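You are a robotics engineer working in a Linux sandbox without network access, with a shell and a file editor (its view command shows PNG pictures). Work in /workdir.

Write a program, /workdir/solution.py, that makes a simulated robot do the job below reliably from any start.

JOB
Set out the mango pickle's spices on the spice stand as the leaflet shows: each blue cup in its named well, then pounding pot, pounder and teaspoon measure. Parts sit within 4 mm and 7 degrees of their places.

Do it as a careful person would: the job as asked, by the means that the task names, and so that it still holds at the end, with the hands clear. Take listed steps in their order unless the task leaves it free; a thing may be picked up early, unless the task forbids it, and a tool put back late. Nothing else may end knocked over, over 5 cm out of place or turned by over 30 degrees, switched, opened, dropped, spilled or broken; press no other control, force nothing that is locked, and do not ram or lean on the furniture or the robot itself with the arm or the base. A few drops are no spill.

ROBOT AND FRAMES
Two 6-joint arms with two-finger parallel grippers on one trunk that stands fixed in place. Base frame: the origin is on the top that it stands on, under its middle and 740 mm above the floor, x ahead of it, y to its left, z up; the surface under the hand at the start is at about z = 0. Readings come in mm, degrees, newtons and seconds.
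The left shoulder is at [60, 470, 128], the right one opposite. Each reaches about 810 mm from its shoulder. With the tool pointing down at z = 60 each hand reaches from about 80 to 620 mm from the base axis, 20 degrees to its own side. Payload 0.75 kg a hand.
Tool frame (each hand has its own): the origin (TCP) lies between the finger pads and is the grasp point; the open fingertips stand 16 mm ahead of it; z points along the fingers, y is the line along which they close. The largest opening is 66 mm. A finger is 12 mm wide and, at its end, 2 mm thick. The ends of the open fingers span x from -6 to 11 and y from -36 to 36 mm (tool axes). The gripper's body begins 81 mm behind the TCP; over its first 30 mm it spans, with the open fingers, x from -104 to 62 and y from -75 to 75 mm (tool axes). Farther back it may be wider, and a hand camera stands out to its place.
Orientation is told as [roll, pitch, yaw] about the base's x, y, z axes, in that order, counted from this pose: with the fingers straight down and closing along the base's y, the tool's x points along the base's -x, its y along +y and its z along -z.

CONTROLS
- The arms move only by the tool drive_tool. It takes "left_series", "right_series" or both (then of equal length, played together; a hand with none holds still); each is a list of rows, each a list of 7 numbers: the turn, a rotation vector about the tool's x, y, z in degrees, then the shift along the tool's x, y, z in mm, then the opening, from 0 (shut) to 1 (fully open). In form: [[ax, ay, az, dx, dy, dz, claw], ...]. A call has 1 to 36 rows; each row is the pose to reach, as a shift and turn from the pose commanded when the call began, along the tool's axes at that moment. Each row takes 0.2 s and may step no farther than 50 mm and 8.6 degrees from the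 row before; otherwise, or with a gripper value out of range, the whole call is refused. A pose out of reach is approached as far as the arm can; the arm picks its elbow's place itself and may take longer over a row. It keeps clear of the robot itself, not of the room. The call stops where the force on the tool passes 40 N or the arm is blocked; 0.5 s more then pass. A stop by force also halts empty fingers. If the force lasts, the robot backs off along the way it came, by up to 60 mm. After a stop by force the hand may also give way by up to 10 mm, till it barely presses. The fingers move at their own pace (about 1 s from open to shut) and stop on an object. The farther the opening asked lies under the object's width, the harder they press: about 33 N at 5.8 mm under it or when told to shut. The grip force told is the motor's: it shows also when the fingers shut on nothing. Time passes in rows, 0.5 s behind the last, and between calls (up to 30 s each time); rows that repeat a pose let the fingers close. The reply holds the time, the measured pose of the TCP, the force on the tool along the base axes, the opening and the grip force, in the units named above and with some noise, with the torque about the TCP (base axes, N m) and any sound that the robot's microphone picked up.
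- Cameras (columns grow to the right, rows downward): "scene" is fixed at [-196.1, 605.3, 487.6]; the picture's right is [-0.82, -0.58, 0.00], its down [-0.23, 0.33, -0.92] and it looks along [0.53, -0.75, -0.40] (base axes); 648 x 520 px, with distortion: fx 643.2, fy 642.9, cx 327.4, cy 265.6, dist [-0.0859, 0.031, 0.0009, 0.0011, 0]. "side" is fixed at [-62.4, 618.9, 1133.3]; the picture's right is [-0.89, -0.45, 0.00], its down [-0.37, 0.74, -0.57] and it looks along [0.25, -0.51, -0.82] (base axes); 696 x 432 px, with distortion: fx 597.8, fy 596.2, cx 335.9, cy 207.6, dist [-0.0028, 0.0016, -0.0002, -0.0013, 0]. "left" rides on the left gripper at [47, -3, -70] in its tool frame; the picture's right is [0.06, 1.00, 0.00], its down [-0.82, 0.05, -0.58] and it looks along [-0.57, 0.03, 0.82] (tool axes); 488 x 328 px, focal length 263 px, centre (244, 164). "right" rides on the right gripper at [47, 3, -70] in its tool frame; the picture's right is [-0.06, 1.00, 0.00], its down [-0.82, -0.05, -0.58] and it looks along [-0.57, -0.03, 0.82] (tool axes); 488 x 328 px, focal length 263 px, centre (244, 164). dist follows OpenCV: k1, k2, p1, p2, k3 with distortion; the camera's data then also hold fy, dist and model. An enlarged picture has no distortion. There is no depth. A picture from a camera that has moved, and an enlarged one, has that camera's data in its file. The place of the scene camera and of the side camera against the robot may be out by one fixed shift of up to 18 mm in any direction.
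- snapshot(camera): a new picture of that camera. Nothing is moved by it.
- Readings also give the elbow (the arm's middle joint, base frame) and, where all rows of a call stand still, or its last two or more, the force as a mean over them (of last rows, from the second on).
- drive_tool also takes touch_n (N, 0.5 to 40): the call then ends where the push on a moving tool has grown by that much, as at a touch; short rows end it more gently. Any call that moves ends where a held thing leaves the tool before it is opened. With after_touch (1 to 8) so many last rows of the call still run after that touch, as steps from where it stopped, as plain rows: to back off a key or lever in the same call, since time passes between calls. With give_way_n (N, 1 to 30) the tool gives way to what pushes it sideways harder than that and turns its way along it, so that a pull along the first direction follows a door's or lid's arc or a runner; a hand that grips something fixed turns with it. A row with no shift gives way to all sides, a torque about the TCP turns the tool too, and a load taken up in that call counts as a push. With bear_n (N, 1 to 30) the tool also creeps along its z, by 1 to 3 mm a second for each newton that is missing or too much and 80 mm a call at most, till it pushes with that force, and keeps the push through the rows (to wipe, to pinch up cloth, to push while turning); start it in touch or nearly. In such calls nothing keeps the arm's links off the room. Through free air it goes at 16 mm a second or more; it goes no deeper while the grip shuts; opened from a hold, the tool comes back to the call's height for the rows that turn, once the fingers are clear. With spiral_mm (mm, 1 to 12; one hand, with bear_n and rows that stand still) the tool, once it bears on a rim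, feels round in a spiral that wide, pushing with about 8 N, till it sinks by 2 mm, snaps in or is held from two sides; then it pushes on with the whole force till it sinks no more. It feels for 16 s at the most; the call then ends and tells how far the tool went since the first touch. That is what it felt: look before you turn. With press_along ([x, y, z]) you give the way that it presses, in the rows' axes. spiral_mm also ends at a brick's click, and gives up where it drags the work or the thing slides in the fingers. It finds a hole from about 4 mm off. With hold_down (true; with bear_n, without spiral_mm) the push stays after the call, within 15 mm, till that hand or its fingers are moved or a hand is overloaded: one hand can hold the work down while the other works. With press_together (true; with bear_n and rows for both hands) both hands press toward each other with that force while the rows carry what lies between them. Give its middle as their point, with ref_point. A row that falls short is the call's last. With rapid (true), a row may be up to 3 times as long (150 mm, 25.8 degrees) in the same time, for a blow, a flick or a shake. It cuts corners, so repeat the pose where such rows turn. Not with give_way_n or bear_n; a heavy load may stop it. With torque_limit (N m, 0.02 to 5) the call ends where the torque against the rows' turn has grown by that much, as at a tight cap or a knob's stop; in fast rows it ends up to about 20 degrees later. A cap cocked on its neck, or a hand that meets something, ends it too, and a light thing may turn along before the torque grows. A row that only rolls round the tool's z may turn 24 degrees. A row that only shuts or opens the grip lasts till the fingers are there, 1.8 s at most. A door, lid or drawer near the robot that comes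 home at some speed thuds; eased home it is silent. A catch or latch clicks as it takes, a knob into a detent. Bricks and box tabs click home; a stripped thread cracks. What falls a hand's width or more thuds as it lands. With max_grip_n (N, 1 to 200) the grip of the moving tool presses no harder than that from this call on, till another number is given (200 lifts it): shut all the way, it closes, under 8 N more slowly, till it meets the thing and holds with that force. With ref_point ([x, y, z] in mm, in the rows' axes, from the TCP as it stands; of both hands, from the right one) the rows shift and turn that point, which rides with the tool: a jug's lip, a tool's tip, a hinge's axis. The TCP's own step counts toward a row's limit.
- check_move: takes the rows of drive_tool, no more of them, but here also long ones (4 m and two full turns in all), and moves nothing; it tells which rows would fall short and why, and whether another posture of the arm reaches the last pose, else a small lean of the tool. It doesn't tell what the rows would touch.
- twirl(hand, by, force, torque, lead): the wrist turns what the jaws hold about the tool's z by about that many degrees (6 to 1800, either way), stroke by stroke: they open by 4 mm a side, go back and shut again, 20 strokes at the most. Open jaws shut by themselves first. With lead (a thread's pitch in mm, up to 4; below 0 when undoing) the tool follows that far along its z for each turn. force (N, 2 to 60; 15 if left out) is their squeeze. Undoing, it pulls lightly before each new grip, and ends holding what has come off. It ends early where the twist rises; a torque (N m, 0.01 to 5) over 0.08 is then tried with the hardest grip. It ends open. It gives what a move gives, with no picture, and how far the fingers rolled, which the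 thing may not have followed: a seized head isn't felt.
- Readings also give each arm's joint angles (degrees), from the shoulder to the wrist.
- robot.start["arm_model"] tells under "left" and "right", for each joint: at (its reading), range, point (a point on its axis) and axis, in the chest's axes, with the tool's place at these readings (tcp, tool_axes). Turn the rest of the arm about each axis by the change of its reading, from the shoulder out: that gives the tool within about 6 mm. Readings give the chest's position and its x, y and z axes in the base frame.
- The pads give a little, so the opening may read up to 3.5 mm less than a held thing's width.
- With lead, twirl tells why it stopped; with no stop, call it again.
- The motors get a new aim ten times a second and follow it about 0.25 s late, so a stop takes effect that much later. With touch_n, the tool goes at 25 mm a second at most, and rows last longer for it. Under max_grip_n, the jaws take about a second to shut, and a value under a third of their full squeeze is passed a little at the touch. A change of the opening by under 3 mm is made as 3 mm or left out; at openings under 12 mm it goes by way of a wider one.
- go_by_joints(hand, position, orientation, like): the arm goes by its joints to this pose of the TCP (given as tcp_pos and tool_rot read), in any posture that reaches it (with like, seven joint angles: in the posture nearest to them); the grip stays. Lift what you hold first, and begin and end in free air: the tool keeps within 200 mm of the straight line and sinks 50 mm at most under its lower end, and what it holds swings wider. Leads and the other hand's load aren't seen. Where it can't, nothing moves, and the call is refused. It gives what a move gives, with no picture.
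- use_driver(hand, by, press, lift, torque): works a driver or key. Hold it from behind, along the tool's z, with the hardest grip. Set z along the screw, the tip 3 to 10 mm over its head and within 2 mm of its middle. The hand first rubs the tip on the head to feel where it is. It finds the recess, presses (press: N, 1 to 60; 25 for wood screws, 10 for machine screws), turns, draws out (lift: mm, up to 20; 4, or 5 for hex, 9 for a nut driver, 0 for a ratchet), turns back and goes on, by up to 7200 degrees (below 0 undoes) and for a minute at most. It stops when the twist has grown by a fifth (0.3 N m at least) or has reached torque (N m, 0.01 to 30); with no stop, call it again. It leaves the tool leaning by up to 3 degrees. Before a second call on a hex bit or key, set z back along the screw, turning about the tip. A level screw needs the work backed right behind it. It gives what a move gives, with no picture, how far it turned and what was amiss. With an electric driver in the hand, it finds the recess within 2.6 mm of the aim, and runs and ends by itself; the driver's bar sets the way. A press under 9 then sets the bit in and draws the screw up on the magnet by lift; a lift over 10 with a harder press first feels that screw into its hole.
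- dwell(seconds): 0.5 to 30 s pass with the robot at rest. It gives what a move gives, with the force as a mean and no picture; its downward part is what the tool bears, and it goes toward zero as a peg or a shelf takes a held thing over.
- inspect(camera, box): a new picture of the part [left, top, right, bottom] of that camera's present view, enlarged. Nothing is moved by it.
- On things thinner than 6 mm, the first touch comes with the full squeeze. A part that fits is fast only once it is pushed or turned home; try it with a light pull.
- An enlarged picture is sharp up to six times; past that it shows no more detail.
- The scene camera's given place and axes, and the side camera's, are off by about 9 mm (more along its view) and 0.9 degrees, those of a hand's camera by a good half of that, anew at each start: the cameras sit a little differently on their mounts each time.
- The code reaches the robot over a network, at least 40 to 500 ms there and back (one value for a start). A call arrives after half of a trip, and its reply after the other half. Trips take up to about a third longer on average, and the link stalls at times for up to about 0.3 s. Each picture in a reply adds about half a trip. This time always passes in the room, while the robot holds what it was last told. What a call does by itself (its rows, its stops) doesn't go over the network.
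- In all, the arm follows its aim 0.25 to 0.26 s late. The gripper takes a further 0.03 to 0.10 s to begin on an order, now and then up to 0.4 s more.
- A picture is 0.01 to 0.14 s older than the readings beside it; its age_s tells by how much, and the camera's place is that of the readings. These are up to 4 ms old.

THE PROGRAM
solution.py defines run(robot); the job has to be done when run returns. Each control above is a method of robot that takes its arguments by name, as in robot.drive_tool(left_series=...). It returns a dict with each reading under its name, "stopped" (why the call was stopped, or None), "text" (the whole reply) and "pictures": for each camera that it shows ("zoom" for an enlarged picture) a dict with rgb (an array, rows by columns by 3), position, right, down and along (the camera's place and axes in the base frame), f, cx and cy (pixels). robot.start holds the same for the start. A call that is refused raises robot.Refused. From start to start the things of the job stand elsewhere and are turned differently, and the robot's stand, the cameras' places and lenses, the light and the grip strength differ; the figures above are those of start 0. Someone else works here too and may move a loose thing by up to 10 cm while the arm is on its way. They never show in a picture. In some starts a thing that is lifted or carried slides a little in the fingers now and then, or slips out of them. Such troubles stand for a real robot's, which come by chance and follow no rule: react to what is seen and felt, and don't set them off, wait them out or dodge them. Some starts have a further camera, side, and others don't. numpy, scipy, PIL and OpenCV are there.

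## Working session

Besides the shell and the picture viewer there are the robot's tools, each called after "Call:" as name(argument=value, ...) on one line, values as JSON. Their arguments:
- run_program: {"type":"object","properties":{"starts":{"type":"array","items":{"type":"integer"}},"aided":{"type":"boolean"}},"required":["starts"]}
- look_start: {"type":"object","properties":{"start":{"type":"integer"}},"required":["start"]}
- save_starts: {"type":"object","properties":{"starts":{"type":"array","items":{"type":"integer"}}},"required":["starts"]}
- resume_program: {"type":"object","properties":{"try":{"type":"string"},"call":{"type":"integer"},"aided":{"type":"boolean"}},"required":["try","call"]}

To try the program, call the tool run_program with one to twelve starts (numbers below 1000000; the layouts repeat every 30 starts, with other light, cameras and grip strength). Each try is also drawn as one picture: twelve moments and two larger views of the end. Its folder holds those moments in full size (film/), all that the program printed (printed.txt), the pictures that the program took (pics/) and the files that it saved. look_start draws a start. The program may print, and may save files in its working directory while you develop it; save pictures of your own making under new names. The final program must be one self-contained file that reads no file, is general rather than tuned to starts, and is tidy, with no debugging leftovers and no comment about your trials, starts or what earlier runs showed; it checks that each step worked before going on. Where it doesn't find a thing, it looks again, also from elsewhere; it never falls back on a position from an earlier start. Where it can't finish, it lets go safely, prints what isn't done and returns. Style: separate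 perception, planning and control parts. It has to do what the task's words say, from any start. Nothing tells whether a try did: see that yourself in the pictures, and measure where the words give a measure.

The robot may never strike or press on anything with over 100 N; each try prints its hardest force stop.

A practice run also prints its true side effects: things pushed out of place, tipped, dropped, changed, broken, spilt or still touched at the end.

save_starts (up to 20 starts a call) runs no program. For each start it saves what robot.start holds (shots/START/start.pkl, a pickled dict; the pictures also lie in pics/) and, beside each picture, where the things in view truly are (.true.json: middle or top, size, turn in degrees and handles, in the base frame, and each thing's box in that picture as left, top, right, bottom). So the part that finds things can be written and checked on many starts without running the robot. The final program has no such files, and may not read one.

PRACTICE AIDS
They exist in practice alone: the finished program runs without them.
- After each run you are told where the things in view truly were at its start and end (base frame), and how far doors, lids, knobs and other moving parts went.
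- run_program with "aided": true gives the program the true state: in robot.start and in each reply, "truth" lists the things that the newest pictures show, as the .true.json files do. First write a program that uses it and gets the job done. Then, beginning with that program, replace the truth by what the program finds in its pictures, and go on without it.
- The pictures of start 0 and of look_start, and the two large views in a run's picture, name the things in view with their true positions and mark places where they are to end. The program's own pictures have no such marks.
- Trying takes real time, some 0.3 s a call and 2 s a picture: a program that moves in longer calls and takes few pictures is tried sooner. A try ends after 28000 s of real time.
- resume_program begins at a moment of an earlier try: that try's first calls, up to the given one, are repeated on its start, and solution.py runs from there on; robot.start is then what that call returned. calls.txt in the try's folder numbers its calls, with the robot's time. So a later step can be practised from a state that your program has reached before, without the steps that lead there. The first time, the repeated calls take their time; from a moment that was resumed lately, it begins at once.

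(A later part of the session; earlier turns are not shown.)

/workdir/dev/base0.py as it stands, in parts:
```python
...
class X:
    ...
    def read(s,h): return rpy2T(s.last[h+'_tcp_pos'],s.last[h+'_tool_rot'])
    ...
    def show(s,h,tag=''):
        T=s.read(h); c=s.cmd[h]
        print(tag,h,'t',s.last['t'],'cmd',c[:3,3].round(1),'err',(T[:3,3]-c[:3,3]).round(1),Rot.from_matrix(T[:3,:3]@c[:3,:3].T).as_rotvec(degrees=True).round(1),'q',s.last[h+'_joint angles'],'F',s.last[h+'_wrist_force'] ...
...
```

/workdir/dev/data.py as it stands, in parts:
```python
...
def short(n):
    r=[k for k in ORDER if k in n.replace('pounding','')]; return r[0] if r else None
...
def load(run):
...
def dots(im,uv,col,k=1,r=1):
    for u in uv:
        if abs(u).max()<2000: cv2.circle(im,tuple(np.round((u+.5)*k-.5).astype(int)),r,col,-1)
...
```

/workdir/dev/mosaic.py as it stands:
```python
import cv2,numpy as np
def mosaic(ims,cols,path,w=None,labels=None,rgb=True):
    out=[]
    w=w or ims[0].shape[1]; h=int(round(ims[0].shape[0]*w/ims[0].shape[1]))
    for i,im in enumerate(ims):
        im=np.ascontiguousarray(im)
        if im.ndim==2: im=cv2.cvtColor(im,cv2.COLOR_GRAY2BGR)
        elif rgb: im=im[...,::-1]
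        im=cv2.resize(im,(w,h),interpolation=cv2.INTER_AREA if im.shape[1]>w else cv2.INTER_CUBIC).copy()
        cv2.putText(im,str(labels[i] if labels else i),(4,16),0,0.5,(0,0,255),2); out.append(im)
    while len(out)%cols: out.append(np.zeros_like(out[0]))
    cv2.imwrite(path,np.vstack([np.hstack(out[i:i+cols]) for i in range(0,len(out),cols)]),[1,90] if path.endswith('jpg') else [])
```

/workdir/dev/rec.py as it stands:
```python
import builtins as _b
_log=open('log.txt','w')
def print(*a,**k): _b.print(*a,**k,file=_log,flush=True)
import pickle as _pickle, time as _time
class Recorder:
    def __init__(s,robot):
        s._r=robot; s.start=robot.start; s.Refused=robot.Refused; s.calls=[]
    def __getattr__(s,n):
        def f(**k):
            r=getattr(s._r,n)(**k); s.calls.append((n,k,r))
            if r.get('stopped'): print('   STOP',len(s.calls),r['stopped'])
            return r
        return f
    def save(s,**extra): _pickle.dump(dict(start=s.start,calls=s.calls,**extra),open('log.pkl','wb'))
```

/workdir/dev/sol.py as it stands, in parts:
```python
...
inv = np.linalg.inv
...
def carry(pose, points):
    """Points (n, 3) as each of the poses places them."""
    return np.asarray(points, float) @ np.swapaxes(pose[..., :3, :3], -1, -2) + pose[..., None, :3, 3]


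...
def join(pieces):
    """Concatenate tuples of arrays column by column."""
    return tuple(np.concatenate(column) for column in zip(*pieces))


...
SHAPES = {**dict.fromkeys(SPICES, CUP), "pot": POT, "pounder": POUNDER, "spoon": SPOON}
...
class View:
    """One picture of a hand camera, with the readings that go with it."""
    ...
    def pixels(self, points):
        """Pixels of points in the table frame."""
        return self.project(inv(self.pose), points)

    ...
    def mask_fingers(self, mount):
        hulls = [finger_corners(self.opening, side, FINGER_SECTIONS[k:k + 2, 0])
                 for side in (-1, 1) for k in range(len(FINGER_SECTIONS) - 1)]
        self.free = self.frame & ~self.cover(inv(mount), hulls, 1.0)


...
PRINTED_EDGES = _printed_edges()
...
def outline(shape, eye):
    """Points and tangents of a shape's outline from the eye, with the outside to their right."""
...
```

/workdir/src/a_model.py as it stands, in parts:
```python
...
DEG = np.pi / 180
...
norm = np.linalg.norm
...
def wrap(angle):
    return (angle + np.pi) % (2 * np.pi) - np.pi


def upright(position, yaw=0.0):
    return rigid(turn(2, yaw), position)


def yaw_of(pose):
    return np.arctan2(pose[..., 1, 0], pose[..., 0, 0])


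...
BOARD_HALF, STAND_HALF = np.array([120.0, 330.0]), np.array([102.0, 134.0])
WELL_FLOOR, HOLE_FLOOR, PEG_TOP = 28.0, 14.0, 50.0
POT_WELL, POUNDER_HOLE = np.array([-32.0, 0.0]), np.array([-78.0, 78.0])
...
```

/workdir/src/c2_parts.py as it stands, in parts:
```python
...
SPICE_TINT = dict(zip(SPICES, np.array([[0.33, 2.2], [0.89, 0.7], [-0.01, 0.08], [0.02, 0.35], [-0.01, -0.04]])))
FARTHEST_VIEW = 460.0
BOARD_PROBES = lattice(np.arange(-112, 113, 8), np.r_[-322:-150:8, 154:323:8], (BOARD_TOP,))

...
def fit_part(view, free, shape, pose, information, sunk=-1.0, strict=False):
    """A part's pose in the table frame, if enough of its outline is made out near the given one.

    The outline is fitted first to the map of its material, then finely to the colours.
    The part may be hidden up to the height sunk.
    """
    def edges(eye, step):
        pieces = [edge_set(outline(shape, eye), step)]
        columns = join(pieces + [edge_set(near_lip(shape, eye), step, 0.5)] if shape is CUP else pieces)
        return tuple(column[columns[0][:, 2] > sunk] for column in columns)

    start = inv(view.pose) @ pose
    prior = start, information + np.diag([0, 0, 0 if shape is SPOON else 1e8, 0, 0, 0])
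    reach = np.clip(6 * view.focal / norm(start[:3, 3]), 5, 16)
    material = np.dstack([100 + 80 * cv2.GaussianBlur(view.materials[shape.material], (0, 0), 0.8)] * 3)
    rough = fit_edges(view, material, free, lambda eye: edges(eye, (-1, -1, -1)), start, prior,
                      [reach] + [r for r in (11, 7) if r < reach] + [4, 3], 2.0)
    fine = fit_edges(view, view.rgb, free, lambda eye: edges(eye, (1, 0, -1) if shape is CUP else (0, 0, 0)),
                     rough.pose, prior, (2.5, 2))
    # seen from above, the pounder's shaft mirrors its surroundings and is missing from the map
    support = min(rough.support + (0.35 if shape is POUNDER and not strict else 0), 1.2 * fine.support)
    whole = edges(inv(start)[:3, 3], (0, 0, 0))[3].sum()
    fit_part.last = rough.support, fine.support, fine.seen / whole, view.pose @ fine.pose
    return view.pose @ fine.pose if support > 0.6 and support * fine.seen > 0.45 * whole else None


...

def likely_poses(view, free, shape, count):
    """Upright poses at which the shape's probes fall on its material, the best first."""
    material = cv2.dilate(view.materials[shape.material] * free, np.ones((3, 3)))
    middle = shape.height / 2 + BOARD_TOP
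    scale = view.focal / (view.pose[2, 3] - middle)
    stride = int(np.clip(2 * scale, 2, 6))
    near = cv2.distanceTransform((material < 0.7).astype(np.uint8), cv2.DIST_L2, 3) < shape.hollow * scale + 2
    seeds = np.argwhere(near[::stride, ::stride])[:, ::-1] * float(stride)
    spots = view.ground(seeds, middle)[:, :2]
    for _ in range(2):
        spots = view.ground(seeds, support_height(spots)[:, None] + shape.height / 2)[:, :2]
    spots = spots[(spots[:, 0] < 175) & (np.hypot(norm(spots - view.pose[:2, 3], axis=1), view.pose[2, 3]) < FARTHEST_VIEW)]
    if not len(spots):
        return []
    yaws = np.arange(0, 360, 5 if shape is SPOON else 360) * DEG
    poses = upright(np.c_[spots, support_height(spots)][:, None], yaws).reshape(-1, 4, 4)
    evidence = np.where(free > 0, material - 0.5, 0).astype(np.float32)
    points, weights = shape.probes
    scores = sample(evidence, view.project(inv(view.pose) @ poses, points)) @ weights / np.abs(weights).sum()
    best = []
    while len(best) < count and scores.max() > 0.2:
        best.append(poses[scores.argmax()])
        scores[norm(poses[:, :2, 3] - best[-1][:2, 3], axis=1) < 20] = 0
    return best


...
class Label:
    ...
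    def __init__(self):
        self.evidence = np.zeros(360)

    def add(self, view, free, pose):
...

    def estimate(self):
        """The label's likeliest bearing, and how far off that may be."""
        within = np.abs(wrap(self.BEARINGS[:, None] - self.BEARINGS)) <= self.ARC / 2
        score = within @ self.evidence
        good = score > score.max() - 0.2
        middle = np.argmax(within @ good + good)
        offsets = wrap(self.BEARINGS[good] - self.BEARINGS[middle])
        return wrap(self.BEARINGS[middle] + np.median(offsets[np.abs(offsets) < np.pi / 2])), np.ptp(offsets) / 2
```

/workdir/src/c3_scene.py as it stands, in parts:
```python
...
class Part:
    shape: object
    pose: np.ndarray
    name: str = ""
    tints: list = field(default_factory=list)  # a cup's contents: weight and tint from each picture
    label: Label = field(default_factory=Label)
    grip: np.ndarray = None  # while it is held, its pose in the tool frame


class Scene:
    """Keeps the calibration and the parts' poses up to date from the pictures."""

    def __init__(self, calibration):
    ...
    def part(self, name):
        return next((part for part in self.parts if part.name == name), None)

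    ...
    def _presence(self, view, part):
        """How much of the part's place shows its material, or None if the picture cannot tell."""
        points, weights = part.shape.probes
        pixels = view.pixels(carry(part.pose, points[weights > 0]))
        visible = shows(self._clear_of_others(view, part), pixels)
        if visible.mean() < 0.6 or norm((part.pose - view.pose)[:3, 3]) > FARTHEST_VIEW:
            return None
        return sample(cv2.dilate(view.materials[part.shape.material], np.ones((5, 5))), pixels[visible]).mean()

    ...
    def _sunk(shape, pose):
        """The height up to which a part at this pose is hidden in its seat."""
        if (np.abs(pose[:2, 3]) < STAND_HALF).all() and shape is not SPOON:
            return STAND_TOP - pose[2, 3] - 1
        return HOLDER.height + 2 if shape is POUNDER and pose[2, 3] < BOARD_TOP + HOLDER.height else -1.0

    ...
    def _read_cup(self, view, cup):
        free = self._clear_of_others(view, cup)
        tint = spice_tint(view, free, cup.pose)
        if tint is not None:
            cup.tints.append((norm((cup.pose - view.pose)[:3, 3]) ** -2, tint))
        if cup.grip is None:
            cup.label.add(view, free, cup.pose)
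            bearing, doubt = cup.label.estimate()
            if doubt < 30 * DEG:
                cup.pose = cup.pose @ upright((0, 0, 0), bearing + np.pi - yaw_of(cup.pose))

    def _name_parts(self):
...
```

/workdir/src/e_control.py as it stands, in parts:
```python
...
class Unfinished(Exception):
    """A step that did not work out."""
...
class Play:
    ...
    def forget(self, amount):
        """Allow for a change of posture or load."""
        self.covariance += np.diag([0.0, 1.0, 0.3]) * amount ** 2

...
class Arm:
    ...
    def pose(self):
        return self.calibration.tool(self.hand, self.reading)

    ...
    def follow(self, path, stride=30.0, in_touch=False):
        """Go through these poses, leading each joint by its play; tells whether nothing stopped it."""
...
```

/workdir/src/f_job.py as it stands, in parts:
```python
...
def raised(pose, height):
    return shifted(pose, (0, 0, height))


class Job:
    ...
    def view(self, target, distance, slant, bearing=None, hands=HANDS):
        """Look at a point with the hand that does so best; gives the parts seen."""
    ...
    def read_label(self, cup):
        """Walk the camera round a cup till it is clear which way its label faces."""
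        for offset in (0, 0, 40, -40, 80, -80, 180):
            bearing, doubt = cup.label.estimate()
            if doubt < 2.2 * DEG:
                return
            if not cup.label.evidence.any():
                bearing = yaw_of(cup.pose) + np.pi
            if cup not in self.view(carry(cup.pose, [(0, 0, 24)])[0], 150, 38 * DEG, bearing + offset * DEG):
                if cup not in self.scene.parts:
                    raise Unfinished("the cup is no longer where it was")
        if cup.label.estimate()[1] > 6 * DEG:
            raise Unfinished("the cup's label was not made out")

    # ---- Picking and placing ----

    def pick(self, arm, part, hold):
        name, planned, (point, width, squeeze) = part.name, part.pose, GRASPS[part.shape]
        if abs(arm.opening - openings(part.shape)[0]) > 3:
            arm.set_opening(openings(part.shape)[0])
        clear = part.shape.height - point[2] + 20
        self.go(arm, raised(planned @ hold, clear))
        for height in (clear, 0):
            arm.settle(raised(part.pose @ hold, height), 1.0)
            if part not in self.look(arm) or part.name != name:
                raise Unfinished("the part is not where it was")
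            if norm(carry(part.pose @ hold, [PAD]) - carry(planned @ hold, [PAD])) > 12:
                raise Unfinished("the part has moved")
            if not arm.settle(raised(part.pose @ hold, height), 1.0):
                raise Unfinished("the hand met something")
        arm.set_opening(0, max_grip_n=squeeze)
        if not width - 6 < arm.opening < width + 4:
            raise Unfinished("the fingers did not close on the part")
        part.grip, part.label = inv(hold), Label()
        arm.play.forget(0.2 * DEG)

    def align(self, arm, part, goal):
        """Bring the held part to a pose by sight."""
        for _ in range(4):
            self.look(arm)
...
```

View /workdir/runs/012_start5/film.png

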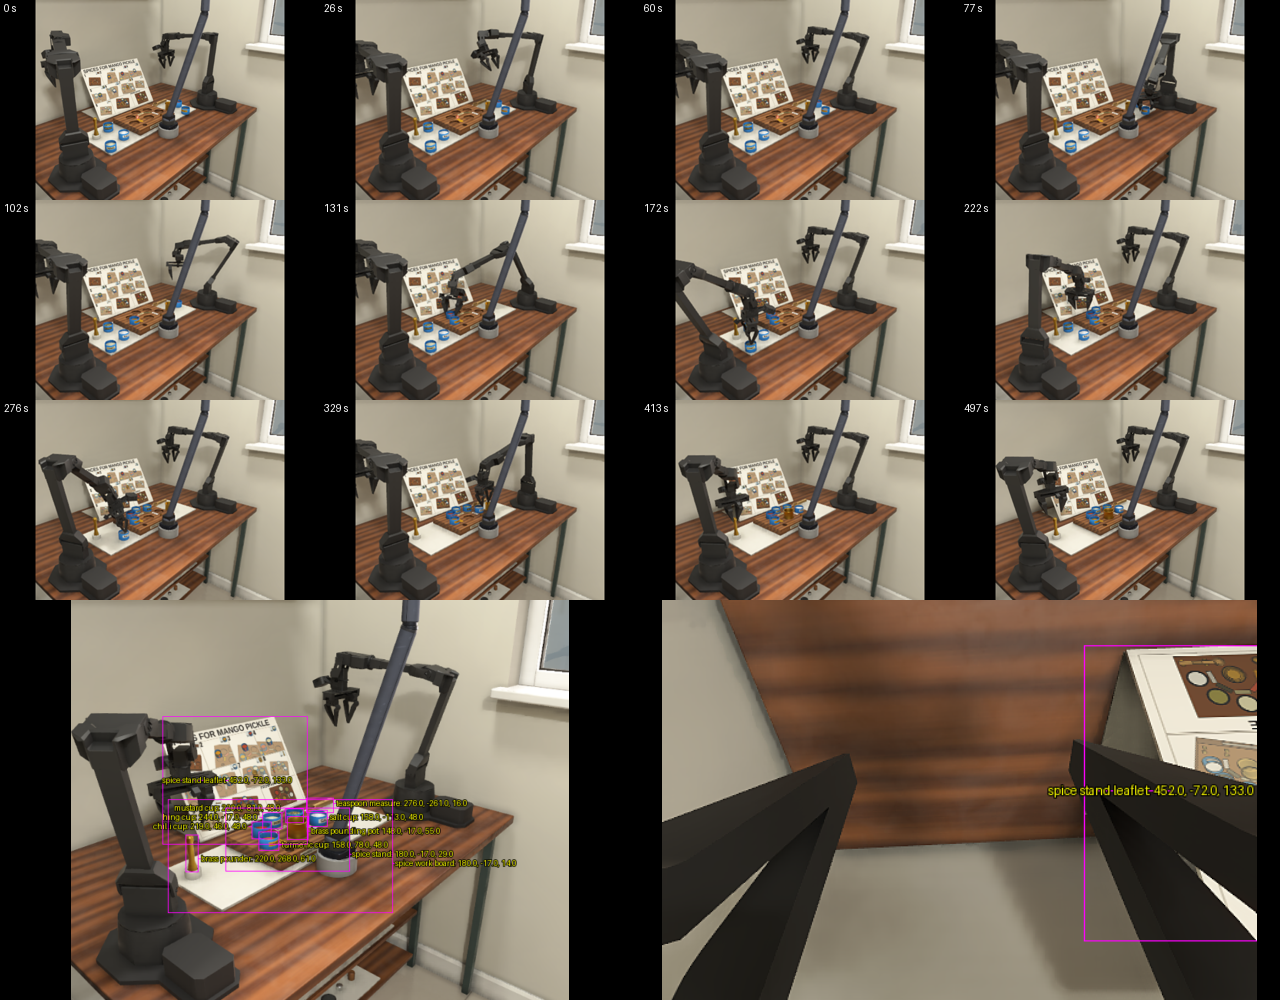

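```bash
cd /workdir/dev && cat > show.py <<'E'
"""python show.py run idx,idx,... [width]: pictures of a traced run with the believed outlines"""
from data import *
def views(run):
    D=pickle.load(open(f'../runs/{run}/log.pkl','rb')); out=[]; truth={}; k=0
    for d in D['views']:
        r=D['calls'][d['call']][2]; p=r['pictures'][d['hand']]; v=View(d['hand'],p,d['reading'],d['opening']); v.pose=d['pose']; v.mask_fingers(d['mount']); v.raw=p['rgb']; v.d=d; v.tag=d['tag']
        for t in r.get('truth') or []:
            if short(t['name']): truth[short(t['name'])]=t
        v.truth=dict(truth); v.c=D['c']; out.append(v)
    return out
def overlay(v,k=1.5):
    im=cv2.resize(v.raw,None,fx=k,fy=k,interpolation=cv2.INTER_CUBIC)
    dots(im,v.pixels(PRINTED_EDGES[0]),(0,255,255),k,0)
    for n,p,g,seen in v.d['after']:
        pts=outline(SHAPES[n],(inv(p)@v.pose)[:3,3])[0]; dots(im,v.pixels(carry(p,pts)),(0,255,0) if seen else (255,0,255),k,1)
    return im
if __name__=='__main__':
    V=views(sys.argv[1]); I=[int(i) for i in sys.argv[2].split(',')]; w=int(sys.argv[3]) if sys.argv[3:] else 610
    mosaic([overlay(V[i],w/488) for i in I],min(len(I),1850//w),'../view/a.jpg',w,[f"{i} {V[i].hand} {V[i].tag} {V[i].d['name']}" for i in I])
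E
python show.py 012_start5 12,13,15,16,21,33,34,45,49,53,56,60
```

```text
(no output)
```

View /workdir/view/a.jpg

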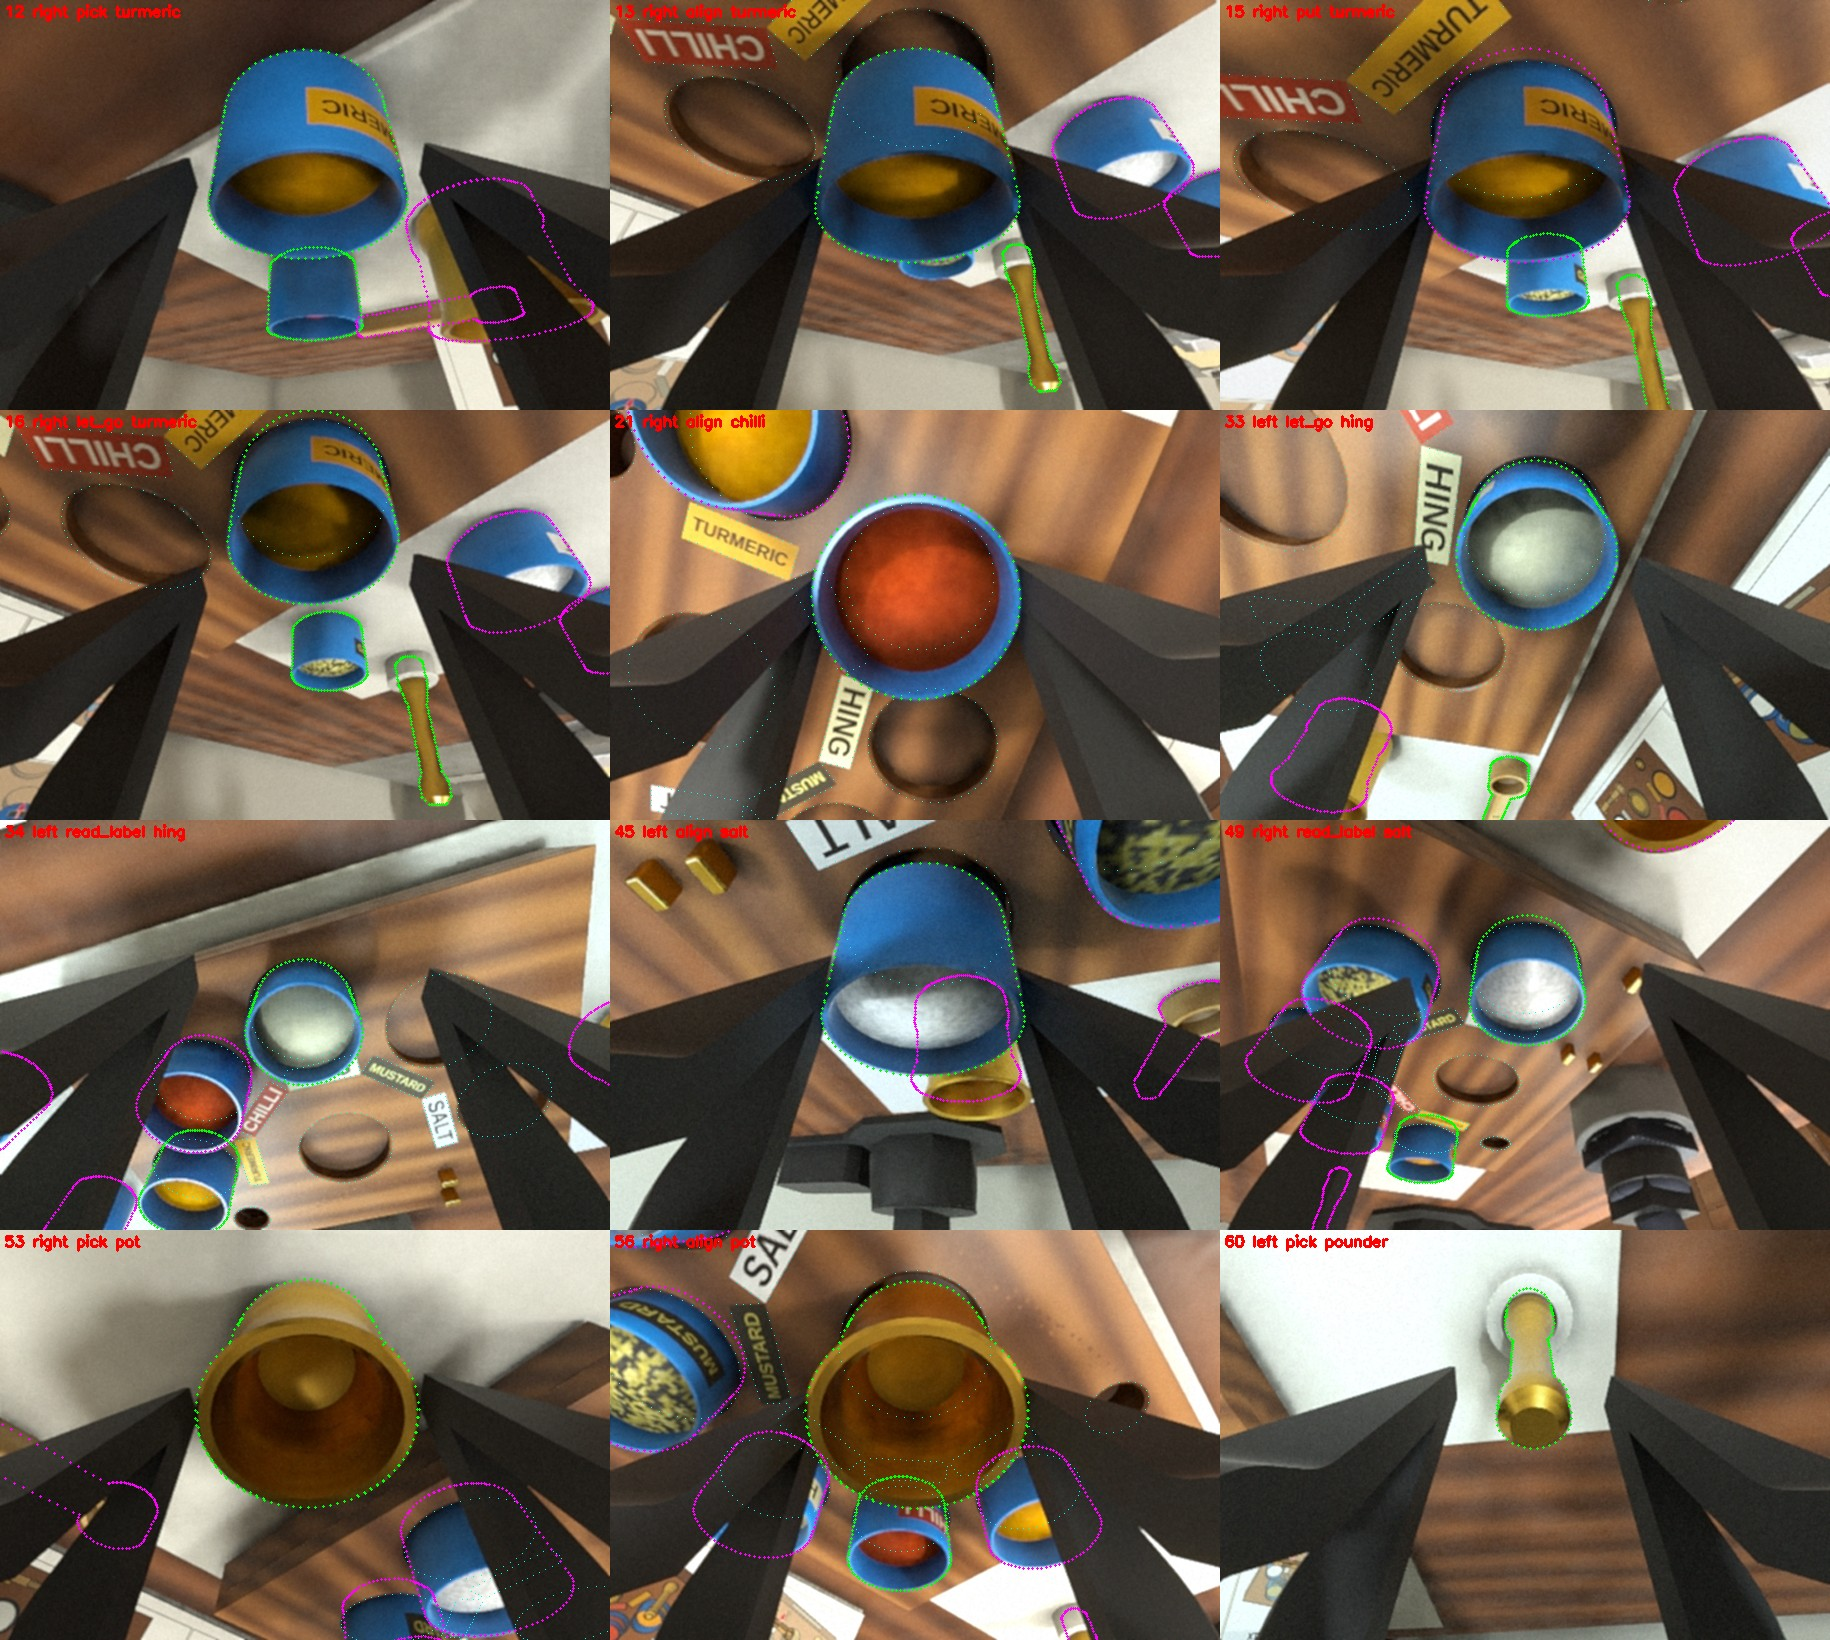

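```bash
cd /workdir && python - <<'E'
def sub(f,*pairs):
    s=open(f).read()
    for a,b in zip(pairs[::2],pairs[1::2]):
        assert a in s,(f,a)
        s=s.replace(a,b)
    open(f,'w').write(s)
open('dev/ed.py','w').write('''def sub(f,*pairs):
    f='/workdir/'+f; s=open(f).read()
    for a,b in zip(pairs[::2],pairs[1::2]):
        assert a in s,(f,a)
        s=s.replace(a,b)
    open(f,'w').write(s)
def cut(f,a,b,new):
    f='/workdir/'+f; s=open(f).read(); i=s.index(a); j=s.index(b,i) if b else len(s); open(f,'w').write(s[:i]+new+s[j:])
''')
import sys; sys.path.insert(0,'dev'); from ed import *
sub('src/a_model.py','WELL_FLOOR, HOLE_FLOOR, PEG_TOP = 28.0','WELL_FLOOR, HOLE_FLOOR, PEG_TOP = 30.0')
sub('src/c2_parts.py','support * fine.seen > 0.45 * whole','support * fine.seen > (0.45 if strict else 0.33) * whole',
 "(np.hypot(norm(spots - view.pose[:2, 3], axis=1), view.pose[2, 3]) < FARTHEST_VIEW)]","in_range(view, np.c_[spots, np.full(len(spots), middle)])]",
 "FARTHEST_VIEW = 460.0\n","",
 "def likely_poses",'''def in_range(view, points):
    """Whether points are near enough, and seen steeply enough, for a good fit."""
    sight = view.pose[:3, 3] - points
    return (norm(sight, axis=-1) < 460) & (norm(sight[..., :2], axis=-1) < 1.4 * sight[..., 2] + 45)


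def likely_poses''')
cut('src/c2_parts.py','    def estimate(self):',None,'''    def estimate(self, expected):
        """The label's likeliest bearing, and how far off that may be."""
        within = np.abs(wrap(self.BEARINGS[:, None] - self.BEARINGS)) <= self.ARC / 2
        score = within @ self.evidence
        good = score > score.max() - 0.2
        middle = self.BEARINGS[np.argmax(within @ good + good)]
        offsets = wrap(self.BEARINGS[good] - middle)
        doubt = np.ptp(offsets) / 2
        if doubt > 10 * DEG and good[round(expected / DEG) % 360]:
            return expected, doubt
        return middle + np.median(offsets[np.abs(offsets) < np.pi / 2]), doubt
''')
sub('src/c3_scene.py','''            bearing, doubt = cup.label.estimate()
            if doubt < 30 * DEG:
                cup.pose = cup.pose @ upright((0, 0, 0), bearing + np.pi - yaw_of(cup.pose))
''','''            bearing, cup.label.doubt = cup.label.estimate(yaw_of(cup.pose) + np.pi)
            cup.pose = cup.pose @ upright((0, 0, 0), bearing - np.pi - yaw_of(cup.pose))
''',"norm((part.pose - view.pose)[:3, 3]) > FARTHEST_VIEW","not in_range(view, part.middle)",
'''in the tool frame
''','''in the tool frame

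    @property
    def middle(self):
        return carry(self.pose, [(0, 0, self.shape.height / 2)])[0]
''')
sub('src/c2_parts.py',"        self.evidence = np.zeros(360)\n","        self.evidence, self.doubt = np.zeros(360), np.pi\n")
cut('src/f_job.py','        for offset in (0, 0, 40','    # ---- Picking','''        for offset in (0, 0, 40, -40, 80, -80, 180):
            if cup.label.doubt < 2.2 * DEG:
                return
            self.view(cup.middle + [0, 0, 6], 150, 38 * DEG, yaw_of(cup.pose) + np.pi + offset * DEG)
            if cup not in self.scene.parts:
                raise Unfinished("the cup is no longer where it was")
        if cup.label.doubt > 6 * DEG:
            raise Unfinished("the cup's label was not made out")

''')
sub('src/f_job.py','''        arm.play.forget(0.2 * DEG)

    def align''','''        arm.play.forget(0.2 * DEG)
        if not arm.follow([raised(arm.pose, self.scene._sunk(part.shape, part.pose) + 16)], 8):
            raise Unfinished(f"the lift was stopped: {arm.reply['stopped']}")

    def align''')
sub('dev/trace.py',"p.label.estimate()[1]","p.label.doubt")
sub('dev/rec.py',"np.set_printoptions(linewidth=200,suppress=True,precision=1)","np.set_printoptions(linewidth=200,formatter={'float_kind':lambda x:'%.1f'%x})")
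E
python build.py dev/rec.py dev/trace.py
```

```text
Traceback (most recent call last):
  File "<stdin>", line 72, in <module>
  File "/workdir/dev/ed.py", line 4, in sub
    assert a in s,(f,a)
           ^^^^^^
AssertionError: ('/workdir/dev/rec.py', 'np.set_printoptions(linewidth=200,suppress=True,precision=1)')
```

Call:
run_program(starts=[0,3,8,26,13,27], aided=true)

```text
start 0: the program crashed; ended at 779 s after 486 calls; force stops 0; side effects: none; picture: runs/013_start0/film.png
truly, at the start (base frame, mm): turmeric cup middle [303.0, -247.0, 26.0], turned 90.0 degrees; chilli cup middle [335.0, -359.0, 26.0], turned -101.0 degrees; hing cup middle [272.0, 235.0, 26.0], turned -101.0 degrees; mustard cup middle [378.0, 138.0, 26.0], turned -19.0 degrees; salt cup middle [275.0, 119.0, 26.0], turned -153.0 degrees; brass pounding pot middle [237.0, -355.0, 33.0], turned -33.0 degrees; brass pounder middle [370.0, 218.0, 61.0], turned -90.0 degrees; teaspoon measure middle [426.0, -311.0, 16.0], turned -90.0 degrees; spice stand middle [330.0, -67.0, 29.0], turned -90.0 degrees; spice work board middle [330.0, -67.0, 14.0], turned -90.0 degrees; spice stand leaflet middle [579.0, -35.0, 133.0], turned -93.0 degrees
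truly, at the end (base frame, mm): turmeric cup middle [309.0, 28.0, 48.0], turned -91.0 degrees; chilli cup middle [369.0, -4.0, 48.0], turned -91.0 degrees; hing cup middle [393.0, -67.0, 48.0], turned -91.0 degrees; mustard cup middle [369.0, -130.0, 48.0], turned -89.0 degrees; salt cup middle [309.0, -163.0, 48.0], turned -88.0 degrees; brass pounding pot middle [299.0, -66.0, 55.0], turned -33.0 degrees; brass pounder middle [253.0, 11.0, 71.0], turned -90.0 degrees; teaspoon measure middle [250.0, -139.0, 54.0], turned -90.0 degrees; spice stand middle [330.0, -67.0, 29.0], turned -90.0 degrees; spice work board middle [330.0, -67.0, 14.0], turned -90.0 degrees; spice stand leaflet middle [579.0, -35.0, 133.0], turned -93.0 degrees
pictures 117 calls 486 t 779
Traceback (most recent call last):
  File "solution.py", line 1594, in run
    try: job.do()
         ~~~~~~^^
  File "solution.py", line 1535, in do
    self.set_out(name)
    ~~~~~~~~~~~~^^^^^^
  File "solution.py", line 1587, in set_out
    s.now=name; print('==',name); return super().set_out(name)
                                         ~~~~~~~~~~~~~~~^^^^^^
  File "solution.py", line 1522, in set_out
    raise Unfinished(f"the {name} is not in its place")
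<run_path>.Unfinished: the spoon is not in its place

start 3: the program ran to its end; ended at 746 s after 412 calls; force stops 0; side effects: none; picture: runs/013_start3/film.png
truly, at the start (base frame, mm): turmeric cup middle [77.0, -272.0, 26.0], turned 176.0 degrees; chilli cup middle [185.0, -309.0, 26.0], turned -101.0 degrees; hing cup middle [253.0, 182.0, 26.0], turned -21.0 degrees; mustard cup middle [294.0, 285.0, 26.0], turned 133.0 degrees; salt cup middle [145.0, 275.0, 26.0], turned -110.0 degrees; brass pounding pot middle [200.0, -222.0, 33.0], turned -90.0 degrees; brass pounder middle [220.0, 268.0, 61.0], turned -90.0 degrees; teaspoon measure middle [276.0, -262.0, 16.0], turned -90.0 degrees; spice stand leaflet middle [459.0, -77.0, 133.0], turned -88.0 degrees
truly, at the end (base frame, mm): turmeric cup middle [158.0, 77.0, 48.0], turned -90.0 degrees; chilli cup middle [218.0, 47.0, 48.0], turned -90.0 degrees; hing cup middle [243.0, -17.0, 48.0], turned -90.0 degrees; mustard cup middle [219.0, -82.0, 48.0], turned -90.0 degrees; salt cup middle [157.0, -112.0, 48.0], turned -92.0 degrees; brass pounding pot middle [149.0, -17.0, 55.0], turned -90.0 degrees; brass pounder middle [102.0, 60.0, 71.0], turned -90.0 degrees; teaspoon measure middle [102.0, -85.0, 48.0], turned -90.0 degrees; spice stand leaflet middle [459.0, -77.0, 133.0], turned -88.0 degrees
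pictures 112 calls 412 t 746

start 8: the program crashed; ended at 654 s after 369 calls; force stops 0; side effects: none; picture: runs/013_start8/film.png
truly, at the start (base frame, mm): turmeric cup middle [120.0, -204.0, 26.0], turned -33.0 degrees; chilli cup middle [146.0, -314.0, 26.0], turned 5.0 degrees; hing cup middle [338.0, 281.0, 26.0], turned -75.0 degrees; mustard cup middle [287.0, 198.0, 26.0], turned 84.0 degrees; salt cup middle [209.0, 182.0, 26.0], turned -112.0 degrees; brass pounding pot middle [210.0, -233.0, 33.0], turned -9.0 degrees; brass pounder middle [270.0, 268.0, 61.0], turned -90.0 degrees; teaspoon measure middle [292.0, -316.0, 16.0], turned -17.0 degrees; spice stand leaflet middle [495.0, 37.0, 133.0], turned -89.0 degrees
truly, at the end (base frame, mm): turmeric cup middle [208.0, 79.0, 48.0], turned -92.0 degrees; chilli cup middle [268.0, 47.0, 48.0], turned -91.0 degrees; hing cup middle [293.0, -18.0, 48.0], turned -89.0 degrees; mustard cup middle [269.0, -81.0, 48.0], turned -89.0 degrees; salt cup middle [207.0, -113.0, 48.0], turned -90.0 degrees; brass pounding pot middle [198.0, -17.0, 55.0], turned -11.0 degrees; brass pounder middle [152.0, 61.0, 71.0], turned -90.0 degrees; teaspoon measure middle [292.0, -316.0, 16.0], turned -17.0 degrees; spice stand middle [230.0, -17.0, 29.0], turned -90.0 degrees; spice work board middle [230.0, -17.0, 14.0], turned -90.0 degrees; spice stand leaflet middle [495.0, 37.0, 133.0], turned -89.0 degrees
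pictures 104 calls 369 t 654
Traceback (most recent call last):
  File "solution.py", line 1594, in run
    try: job.do()
         ~~~~~~^^
  File "solution.py", line 1535, in do
    self.set_out(name)
    ~~~~~~~~~~~~^^^^^^
  File "solution.py", line 1587, in set_out
    s.now=name; print('==',name); return super().set_out(name)
                                         ~~~~~~~~~~~~~~~^^^^^^
  File "solution.py", line 1522, in set_out
    raise Unfinished(f"the {name} is not in its place")
<run_path>.Unfinished: the spoon is not in its place

start 26: the program ran to its end; ended at 738 s after 389 calls; force stops 0; side effects: none; picture: runs/013_start26/film.png
truly, at the start (base frame, mm): turmeric cup middle [173.0, -313.0, 26.0], turned -129.0 degrees; chilli cup middle [80.0, -308.0, 26.0], turned -57.0 degrees; hing cup middle [132.0, 264.0, 26.0], turned -38.0 degrees; mustard cup middle [289.0, 256.0, 26.0], turned -143.0 degrees; salt cup middle [108.0, 183.0, 26.0], turned -74.0 degrees; brass pounding pot middle [131.0, -223.0, 33.0], turned 61.0 degrees; brass pounder middle [220.0, 268.0, 61.0], turned -90.0 degrees; teaspoon measure middle [276.0, -261.0, 16.0], turned -90.0 degrees; spice stand leaflet middle [465.0, -6.0, 133.0], turned -92.0 degrees; spice stand middle [180.0, -17.0, 29.0], turned -90.0 degrees; spice work board middle [180.0, -17.0, 14.0], turned -90.0 degrees
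truly, at the end (base frame, mm): turmeric cup middle [158.0, 78.0, 48.0], turned -90.0 degrees; chilli cup middle [218.0, 47.0, 48.0], turned -90.0 degrees; hing cup middle [243.0, -17.0, 48.0], turned -91.0 degrees; mustard cup middle [219.0, -82.0, 48.0], turned -90.0 degrees; salt cup middle [157.0, -112.0, 48.0], turned -88.0 degrees; brass pounding pot middle [148.0, -18.0, 55.0], turned 62.0 degrees; brass pounder middle [102.0, 61.0, 71.0], turned -90.0 degrees; teaspoon measure middle [103.0, -84.0, 48.0], turned -90.0 degrees
pictures 113 calls 389 t 738

start 13: the program ran to its end; ended at 563 s after 322 calls; force stops 0; side effects: none; picture: runs/013_start13/film.png
truly, at the start (base frame, mm): turmeric cup middle [101.0, -292.0, 26.0], turned 59.0 degrees; chilli cup middle [185.0, -309.0, 26.0], turned -101.0 degrees; hing cup middle [108.0, 268.0, 26.0], turned -92.0 degrees; mustard cup middle [229.0, 192.0, 26.0], turned -28.0 degrees; salt cup middle [108.0, 183.0, 26.0], turned -74.0 degrees; brass pounding pot middle [200.0, -222.0, 33.0], turned -90.0 degrees; brass pounder middle [220.0, 268.0, 61.0], turned -90.0 degrees; teaspoon measure middle [276.0, -262.0, 16.0], turned -90.0 degrees
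truly, at the end (base frame, mm): turmeric cup middle [158.0, 80.0, 48.0], turned -90.0 degrees; chilli cup middle [219.0, 46.0, 48.0], turned -89.0 degrees; hing cup middle [243.0, -18.0, 48.0], turned -91.0 degrees; mustard cup middle [220.0, -80.0, 48.0], turned -91.0 degrees; salt cup middle [158.0, -112.0, 48.0], turned -91.0 degrees; brass pounding pot middle [148.0, -18.0, 55.0], turned -90.0 degrees; brass pounder middle [102.0, 61.0, 71.0], turned -90.0 degrees; teaspoon measure middle [102.0, -84.0, 48.0], turned -90.0 degrees
pictures 80 calls 322 t 563

start 27: the program crashed; ended at 643 s after 364 calls; force stops 0; side effects: none; picture: runs/013_start27/film.png
truly, at the start (base frame, mm): turmeric cup middle [233.0, -261.0, 26.0], turned -68.0 degrees; chilli cup middle [295.0, -361.0, 26.0], turned 169.0 degrees; hing cup middle [258.0, 218.0, 26.0], turned -92.0 degrees; mustard cup middle [372.0, 150.0, 26.0], turned -97.0 degrees; salt cup middle [294.0, 132.0, 26.0], turned 74.0 degrees; brass pounding pot middle [422.0, -274.0, 33.0], turned 126.0 degrees; brass pounder middle [370.0, 218.0, 61.0], turned -90.0 degrees; teaspoon measure middle [425.0, -361.0, 16.0], turned -4.0 degrees; spice stand middle [330.0, -67.0, 29.0], turned -90.0 degrees; spice work board middle [330.0, -67.0, 14.0], turned -90.0 degrees; spice stand leaflet middle [580.0, -92.0, 133.0], turned -92.0 degrees
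truly, at the end (base frame, mm): turmeric cup middle [308.0, 28.0, 48.0], turned -88.0 degrees; chilli cup middle [370.0, -2.0, 48.0], turned -89.0 degrees; hing cup middle [394.0, -67.0, 48.0], turned -92.0 degrees; mustard cup middle [369.0, -131.0, 48.0], turned -89.0 degrees; salt cup middle [307.0, -163.0, 48.0], turned -90.0 degrees; brass pounding pot middle [298.0, -67.0, 55.0], turned 126.0 degrees; brass pounder middle [252.0, 12.0, 71.0], turned -89.0 degrees; teaspoon measure middle [425.0, -361.0, 16.0], turned -4.0 degrees; spice stand middle [330.0, -67.0, 29.0], turned -90.0 degrees; spice work board middle [330.0, -67.0, 14.0], turned -90.0 degrees
pictures 91 calls 364 t 643
Traceback (most recent call last):
  File "solution.py", line 1594, in run
    try: job.do()
         ~~~~~~^^
  File "solution.py", line 1535, in do
    self.set_out(name)
    ~~~~~~~~~~~~^^^^^^
  File "solution.py", line 1587, in set_out
    s.now=name; print('==',name); return super().set_out(name)
                                         ~~~~~~~~~~~~~~~^^^^^^
  File "solution.py", line 1522, in set_out
    raise Unfinished(f"the {name} is not in its place")
<run_path>.Unfinished: the spoon is not in its place
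```

```bash
cd /workdir; cat dev/rec.py | tail -1; for s in 0 3 8 26 27; do echo "#### $s"; python - <<E
import re
t=open('runs/013_start$s/log.txt').read()
t=re.sub(r'-?\d+\.\d{2,}(e[-+]\d+)?',lambda m:'%.1f'%float(m.group()),t); t=re.sub(r' +',' ',t)
open('runs/013_start$s/log.txt','w').write(t)
L=t.splitlines()
print('\n'.join(l for l in L if not re.match(r' ?\d+ c| pick| put| held|==',l)))
if $s in (0,8): print('\n'.join(L[[i for i,l in enumerate(L) if l.startswith('== pounder')][0]:][:42]))
E
done
```

```text
    def save(s,**extra): _pickle.dump(dict(start=s.start,calls=s.calls,**extra),open('log.pkl','wb'))
#### 0
hing the cup is no longer where it was
pounder the part is not where it was
spoon the part is not where it was
spoon the part is not where it was
spoon the part is not where it was
spoon the part is not where it was
spoon the part is not where it was
spoon the part is not where it was
spoon the part is not where it was
== pounder
 pick left pounder tool [60.0 -0.6 0.5]
 87 c340 l pick reg 0/0.0 n8 w42.8 S [ 40.4 285.8 6.1] yaw -0.0 lean 0.0 | err [ 0.4 0.8 -1.9] z 8.0 yaw 0 tilt 0
 88 c346 l pick reg 0/0.0 n8 w42.8 S [ 40.7 285.8 5.7] yaw -0.0 lean 0.0 | err [ 0.7 0.8 -2.3] z 8.0 yaw 0 tilt 0
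 held 18.2 33.4
 put [-78. 78. 14.] tool [60.0 0. 0. ]
 89 c350 l align reg 68/0.9 n8 w18.2 S [-77.3 78.2 53.2] yaw -0.1 lean 0.8 pad [ 0.2 -0.0 -0.5] | err [ 0.1 -0.3 -1.8] z 55.0 yaw 0 tilt 1
 90 c356 l align reg 64/1.0 n8 w18.2 S [-77.9 76.9 42.9] yaw 0.2 lean 0.3 pad [-0.0 -0.0 -0.2] | err [ 0.1 0.2 -2.1] z 45.0 yaw 0 tilt 0
 91 c362 l align reg 64/1.0 n8 w18.2 S [-77.8 77.4 43.7] yaw -0.0 lean 0.1 pad [ 0.1 -0.0 -0.4] | err [ 0.1 0.4 -2.3] z 46.0 yaw 0 tilt 0
 92 c364 l put reg 59/1.0 n8 w18.2 S [-75.9 80.8 16.6] yaw -0.1 lean 2.6 pad [ 0.6 -0.1 -0.8] | err [ 0.2 0.6 -1.4] z 18.0 yaw 0 tilt 1
 93 c367 l let_go reg 69/1.0 n8 w29.2 - [-75.9 80.8 16.6] yaw -0.1 lean 2.6 | err [ 0.2 0.6 -1.4] z 18.0 yaw 0 tilt 0
 pick left pounder tool [ 159.9 0.1 -2.6]
 94 c372 l pick reg 24/1.0 n8 w43.0 S [-78.1 77.4 13.0 ] yaw -0.0 lean 0.7 | err [-0.9 0.1 -5.0] z 18.0 yaw 0 tilt 0
pounder the part is not where it was
== spoon
 pick right spoon tool [90.1 0. 0. ]
 95 c381 r pick reg 8/1.0 n8 w36.1 S [ 95.9 -244.0 6.7] yaw 89.4 lean 0.0 | err [-0.1 0.0 -1.3] z 8.0 yaw 90 tilt 0
 96 c387 r pick reg 5/0.8 n8 w36.1 S [ 95.8 -244.0 10.4] yaw 89.6 lean 0.0 | err [-0.2 -0.0 2.4] z 8.0 yaw 90 tilt 0
 held 11.5 17.7
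 put [-78. -66.5 38. ] tool [90. 0. 0.]
 97 c392 r align reg 6/1.0 n8 w11.5 S [-79.0 -66.6 60.0] yaw 89.7 lean 4.3 pad [-0.7 0.2 1.6] | err [-0.9 1.0 0.9] z 59.0 yaw 90 tilt 0
 98 c398 r align reg 6/1.0 n8 w11.5 S [-78.0 -66.2 55.1] yaw 90.1 lean 1.1 pad [-0.9 0.2 1.8] | err [-1.0 0.9 1.1] z 51.0 yaw 91 tilt 3
 99 c400 r put reg 6/1.0 n8 w11.5 S [-77.8 -64.5 45.8] yaw 89.8 lean 9.0 pad [-2.2 0.2 -1.1] | err [ 0.2 2.8 -0.3] z 40.0 yaw 90 tilt 6
100 c402 r align reg 9/1.0 n8 w11.5 S [-77.4 -67.6 58.1] yaw 90.0 lean 1.0 pad [-2.1 0.2 -1.4] | err [-0.4 2.5 1.1] z 54.0 yaw 91 tilt 3
101 c408 r align reg 9/1.0 n8 w11.5 S [-77.0 -65.9 54.8 ] yaw 90.3 lean 0.1 pad [-2.3 0.2 -1.2] | err [-0.0 2.1 0.8 ] z 50.0 yaw 91 tilt 4
102 c414 r align reg 7/1.0 n8 w11.5 S [-78.1 -67.1 54.7] yaw 90.0 lean 0.1 pad [-2.4 0.2 -1.2] | err [-0.1 2.9 0.7] z 50.0 yaw 91 tilt 4
103 c416 r put reg 6/1.0 n8 w11.5 S [-77.6 -64.3 44.0] yaw 89.7 lean 9.1 pad [-5.2 0.4 -2.9 ] | err [-0.6 6.0 -2.1 ] z 39.0 yaw 90 tilt 6
104 c418 r align reg 8/1.0 n8 w11.5 S [-77.0 -68.7 59.7] yaw 89.7 lean 0.3 pad [-3.3 0.4 -4.4] | err [-0.0 3.3 -0.3] z 56.0 yaw 90 tilt 4
105 c421 r align reg 10/1.0 n8 w11.5 S [-77.9 -67.4 55.3] yaw 90.1 lean 0.0 pad [-2.7 0.4 -4.7] | err [0.1 2.6 0.3] z 52.0 yaw 91 tilt 4
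106 c427 r align reg 11/0.9 n8 w11.5 S [-77.7 -65.1 55.0] yaw 90.0 lean 0.2 pad [-3.5 0.4 -4.0] | err [ 0.3 3.9 -0.0 ] z 52.0 yaw 90 tilt 4
107 c429 r align reg 10/1.0 n8 w11.5 S [-78.2 -67.6 55.1] yaw 90.1 lean 0.1 pad [-2.7 0.4 -4.7] | err [-0.2 2.4 0.1] z 51.0 yaw 90 tilt 4
108 c433 r put reg 6/1.0 n8 w11.5 - [-76.1 -63.1 44.8] yaw 89.8 lean 0.9 pad [-2.7 0.4 -4.7] | err [ 0.8 4.8 -4.2] z 48.0 yaw 90 tilt 7
109 c437 r let_go reg 48/1.0 n8 w21.6 - [-76.1 -63.1 44.8] yaw 89.8 lean 0.9 | err [ 3.8 8.8 -1.2] z 40.0 yaw 90 tilt 29
 pick right spoon tool [89.8 -0.7 -0.5]
110 c442 r pick reg 19/1.0 n8 w36.3 - [-76.1 -63.1 44.8] yaw 89.8 lean 0.9 | err [ 3.8 8.8 -1.2] z 40.0 yaw 90 tilt 29
spoon the part is not where it was
 pick right spoon tool [89.8 -0.7 -0.5]
111 c448 r pick reg 19/1.0 n8 w36.1 - [-76.1 -63.1 44.8] yaw 89.8 lean 0.9 | err [ 3.8 8.8 -1.2] z 40.0 yaw 90 tilt 29
spoon the part is not where it was
 pick right spoon tool [89.8 -0.7 -0.5]
112 c457 r pick reg 19/1.0 n8 w37.5 - [-76.1 -63.1 44.8] yaw 89.8 lean 0.9 | err [ 3.8 8.8 -1.2] z 40.0 yaw 90 tilt 29
spoon the part is not where it was
#### 3
 STOP 40 stopped in row 7 (right hand): the held thing left the tool; the commanded pose is now the measured one
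turmeric the arm was stopped: stopped in row 7 (right hand): the held thing left the tool; the commanded pose is now the measured one
turmeric the cup is no longer where it was
turmeric the cup is no longer where it was
#### 8
spoon no hand can take it there
spoon no hand can take it there
spoon no hand can take it there
spoon no hand can take it there
spoon no hand can take it there
spoon no hand can take it there
spoon no hand can take it there
spoon no hand can take it there
== pounder
 pick left pounder tool [50.0 0. 0. ]
 96 c325 l pick reg 0/0.0 n8 w42.6 S [ 39.8 285.1 6.5 ] yaw -0.0 lean 0.0 | err [-0.2 0.1 -1.5 ] z 8.0 yaw 0 tilt 0
 97 c327 l pick reg 0/0.0 n8 w42.6 S [ 40.0 285.4 6.2] yaw -0.0 lean 0.0 | err [ 0.0 0.4 -1.8] z 8.0 yaw 0 tilt 0
 held 18.2 30.4
 put [-78. 78. 14.] tool [50.0 0. 0. ]
 98 c331 l align reg 78/1.0 n8 w18.2 S [-78.4 77.3 52.5] yaw 0.1 lean 0.6 pad [-0.4 -0.0 -1.0] | err [ 0.3 -0.2 -1.5] z 54.0 yaw 0 tilt 1
 99 c337 l align reg 80/1.0 n8 w18.2 S [-78.4 79.1 41.9] yaw -0.1 lean 0.3 pad [-0.5 -0.1 -0.4] | err [-0.3 -0.2 -2.1] z 44.0 yaw 0 tilt 0
100 c343 l align reg 84/1.0 n8 w18.2 S [-77.8 79.9 43.5] yaw 0.1 lean 0.4 pad [-0.6 -0.1 -0.1] | err [ 0.1 0.5 -2.5] z 46.0 yaw 0 tilt 1
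101 c347 l align reg 82/1.0 n8 w18.2 S [-78.1 78.0 43.2 ] yaw 0.1 lean 0.1 pad [-0.7 -0.1 0.0] | err [-0.1 0.1 -2.8] z 46.0 yaw 0 tilt 0
102 c349 l put reg 68/1.0 n8 w18.2 S [-77.4 79.3 15.1] yaw -0.3 lean 1.3 pad [-0.7 -0.2 0.4] | err [ 0.2 1.1 -2.9] z 18.0 yaw 0 tilt 0
103 c352 l let_go reg 86/1.0 n8 w29.1 S [-77.8 78.7 12.7] yaw -0.3 lean 0.0 | err [ 0.2 0.7 -5.3] z 18.0 yaw 0 tilt 0
== spoon
spoon no hand can take it there
spoon no hand can take it there
spoon no hand can take it there
spoon no hand can take it there
spoon no hand can take it there
spoon no hand can take it there
spoon no hand can take it there
spoon no hand can take it there
#### 26
 STOP 173 stopped in row 4 (left hand): the held thing left the tool; the commanded pose is now the measured one
hing the arm was stopped: stopped in row 4 (left hand): the held thing left the tool; the commanded pose is now the measured one
#### 27
turmeric the cup is no longer where it was
spoon no hand can take it there
spoon no hand can take it there
spoon no hand can take it there
spoon no hand can take it there
spoon no hand can take it there
spoon no hand can take it there
spoon no hand can take it there
spoon no hand can take it there
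```

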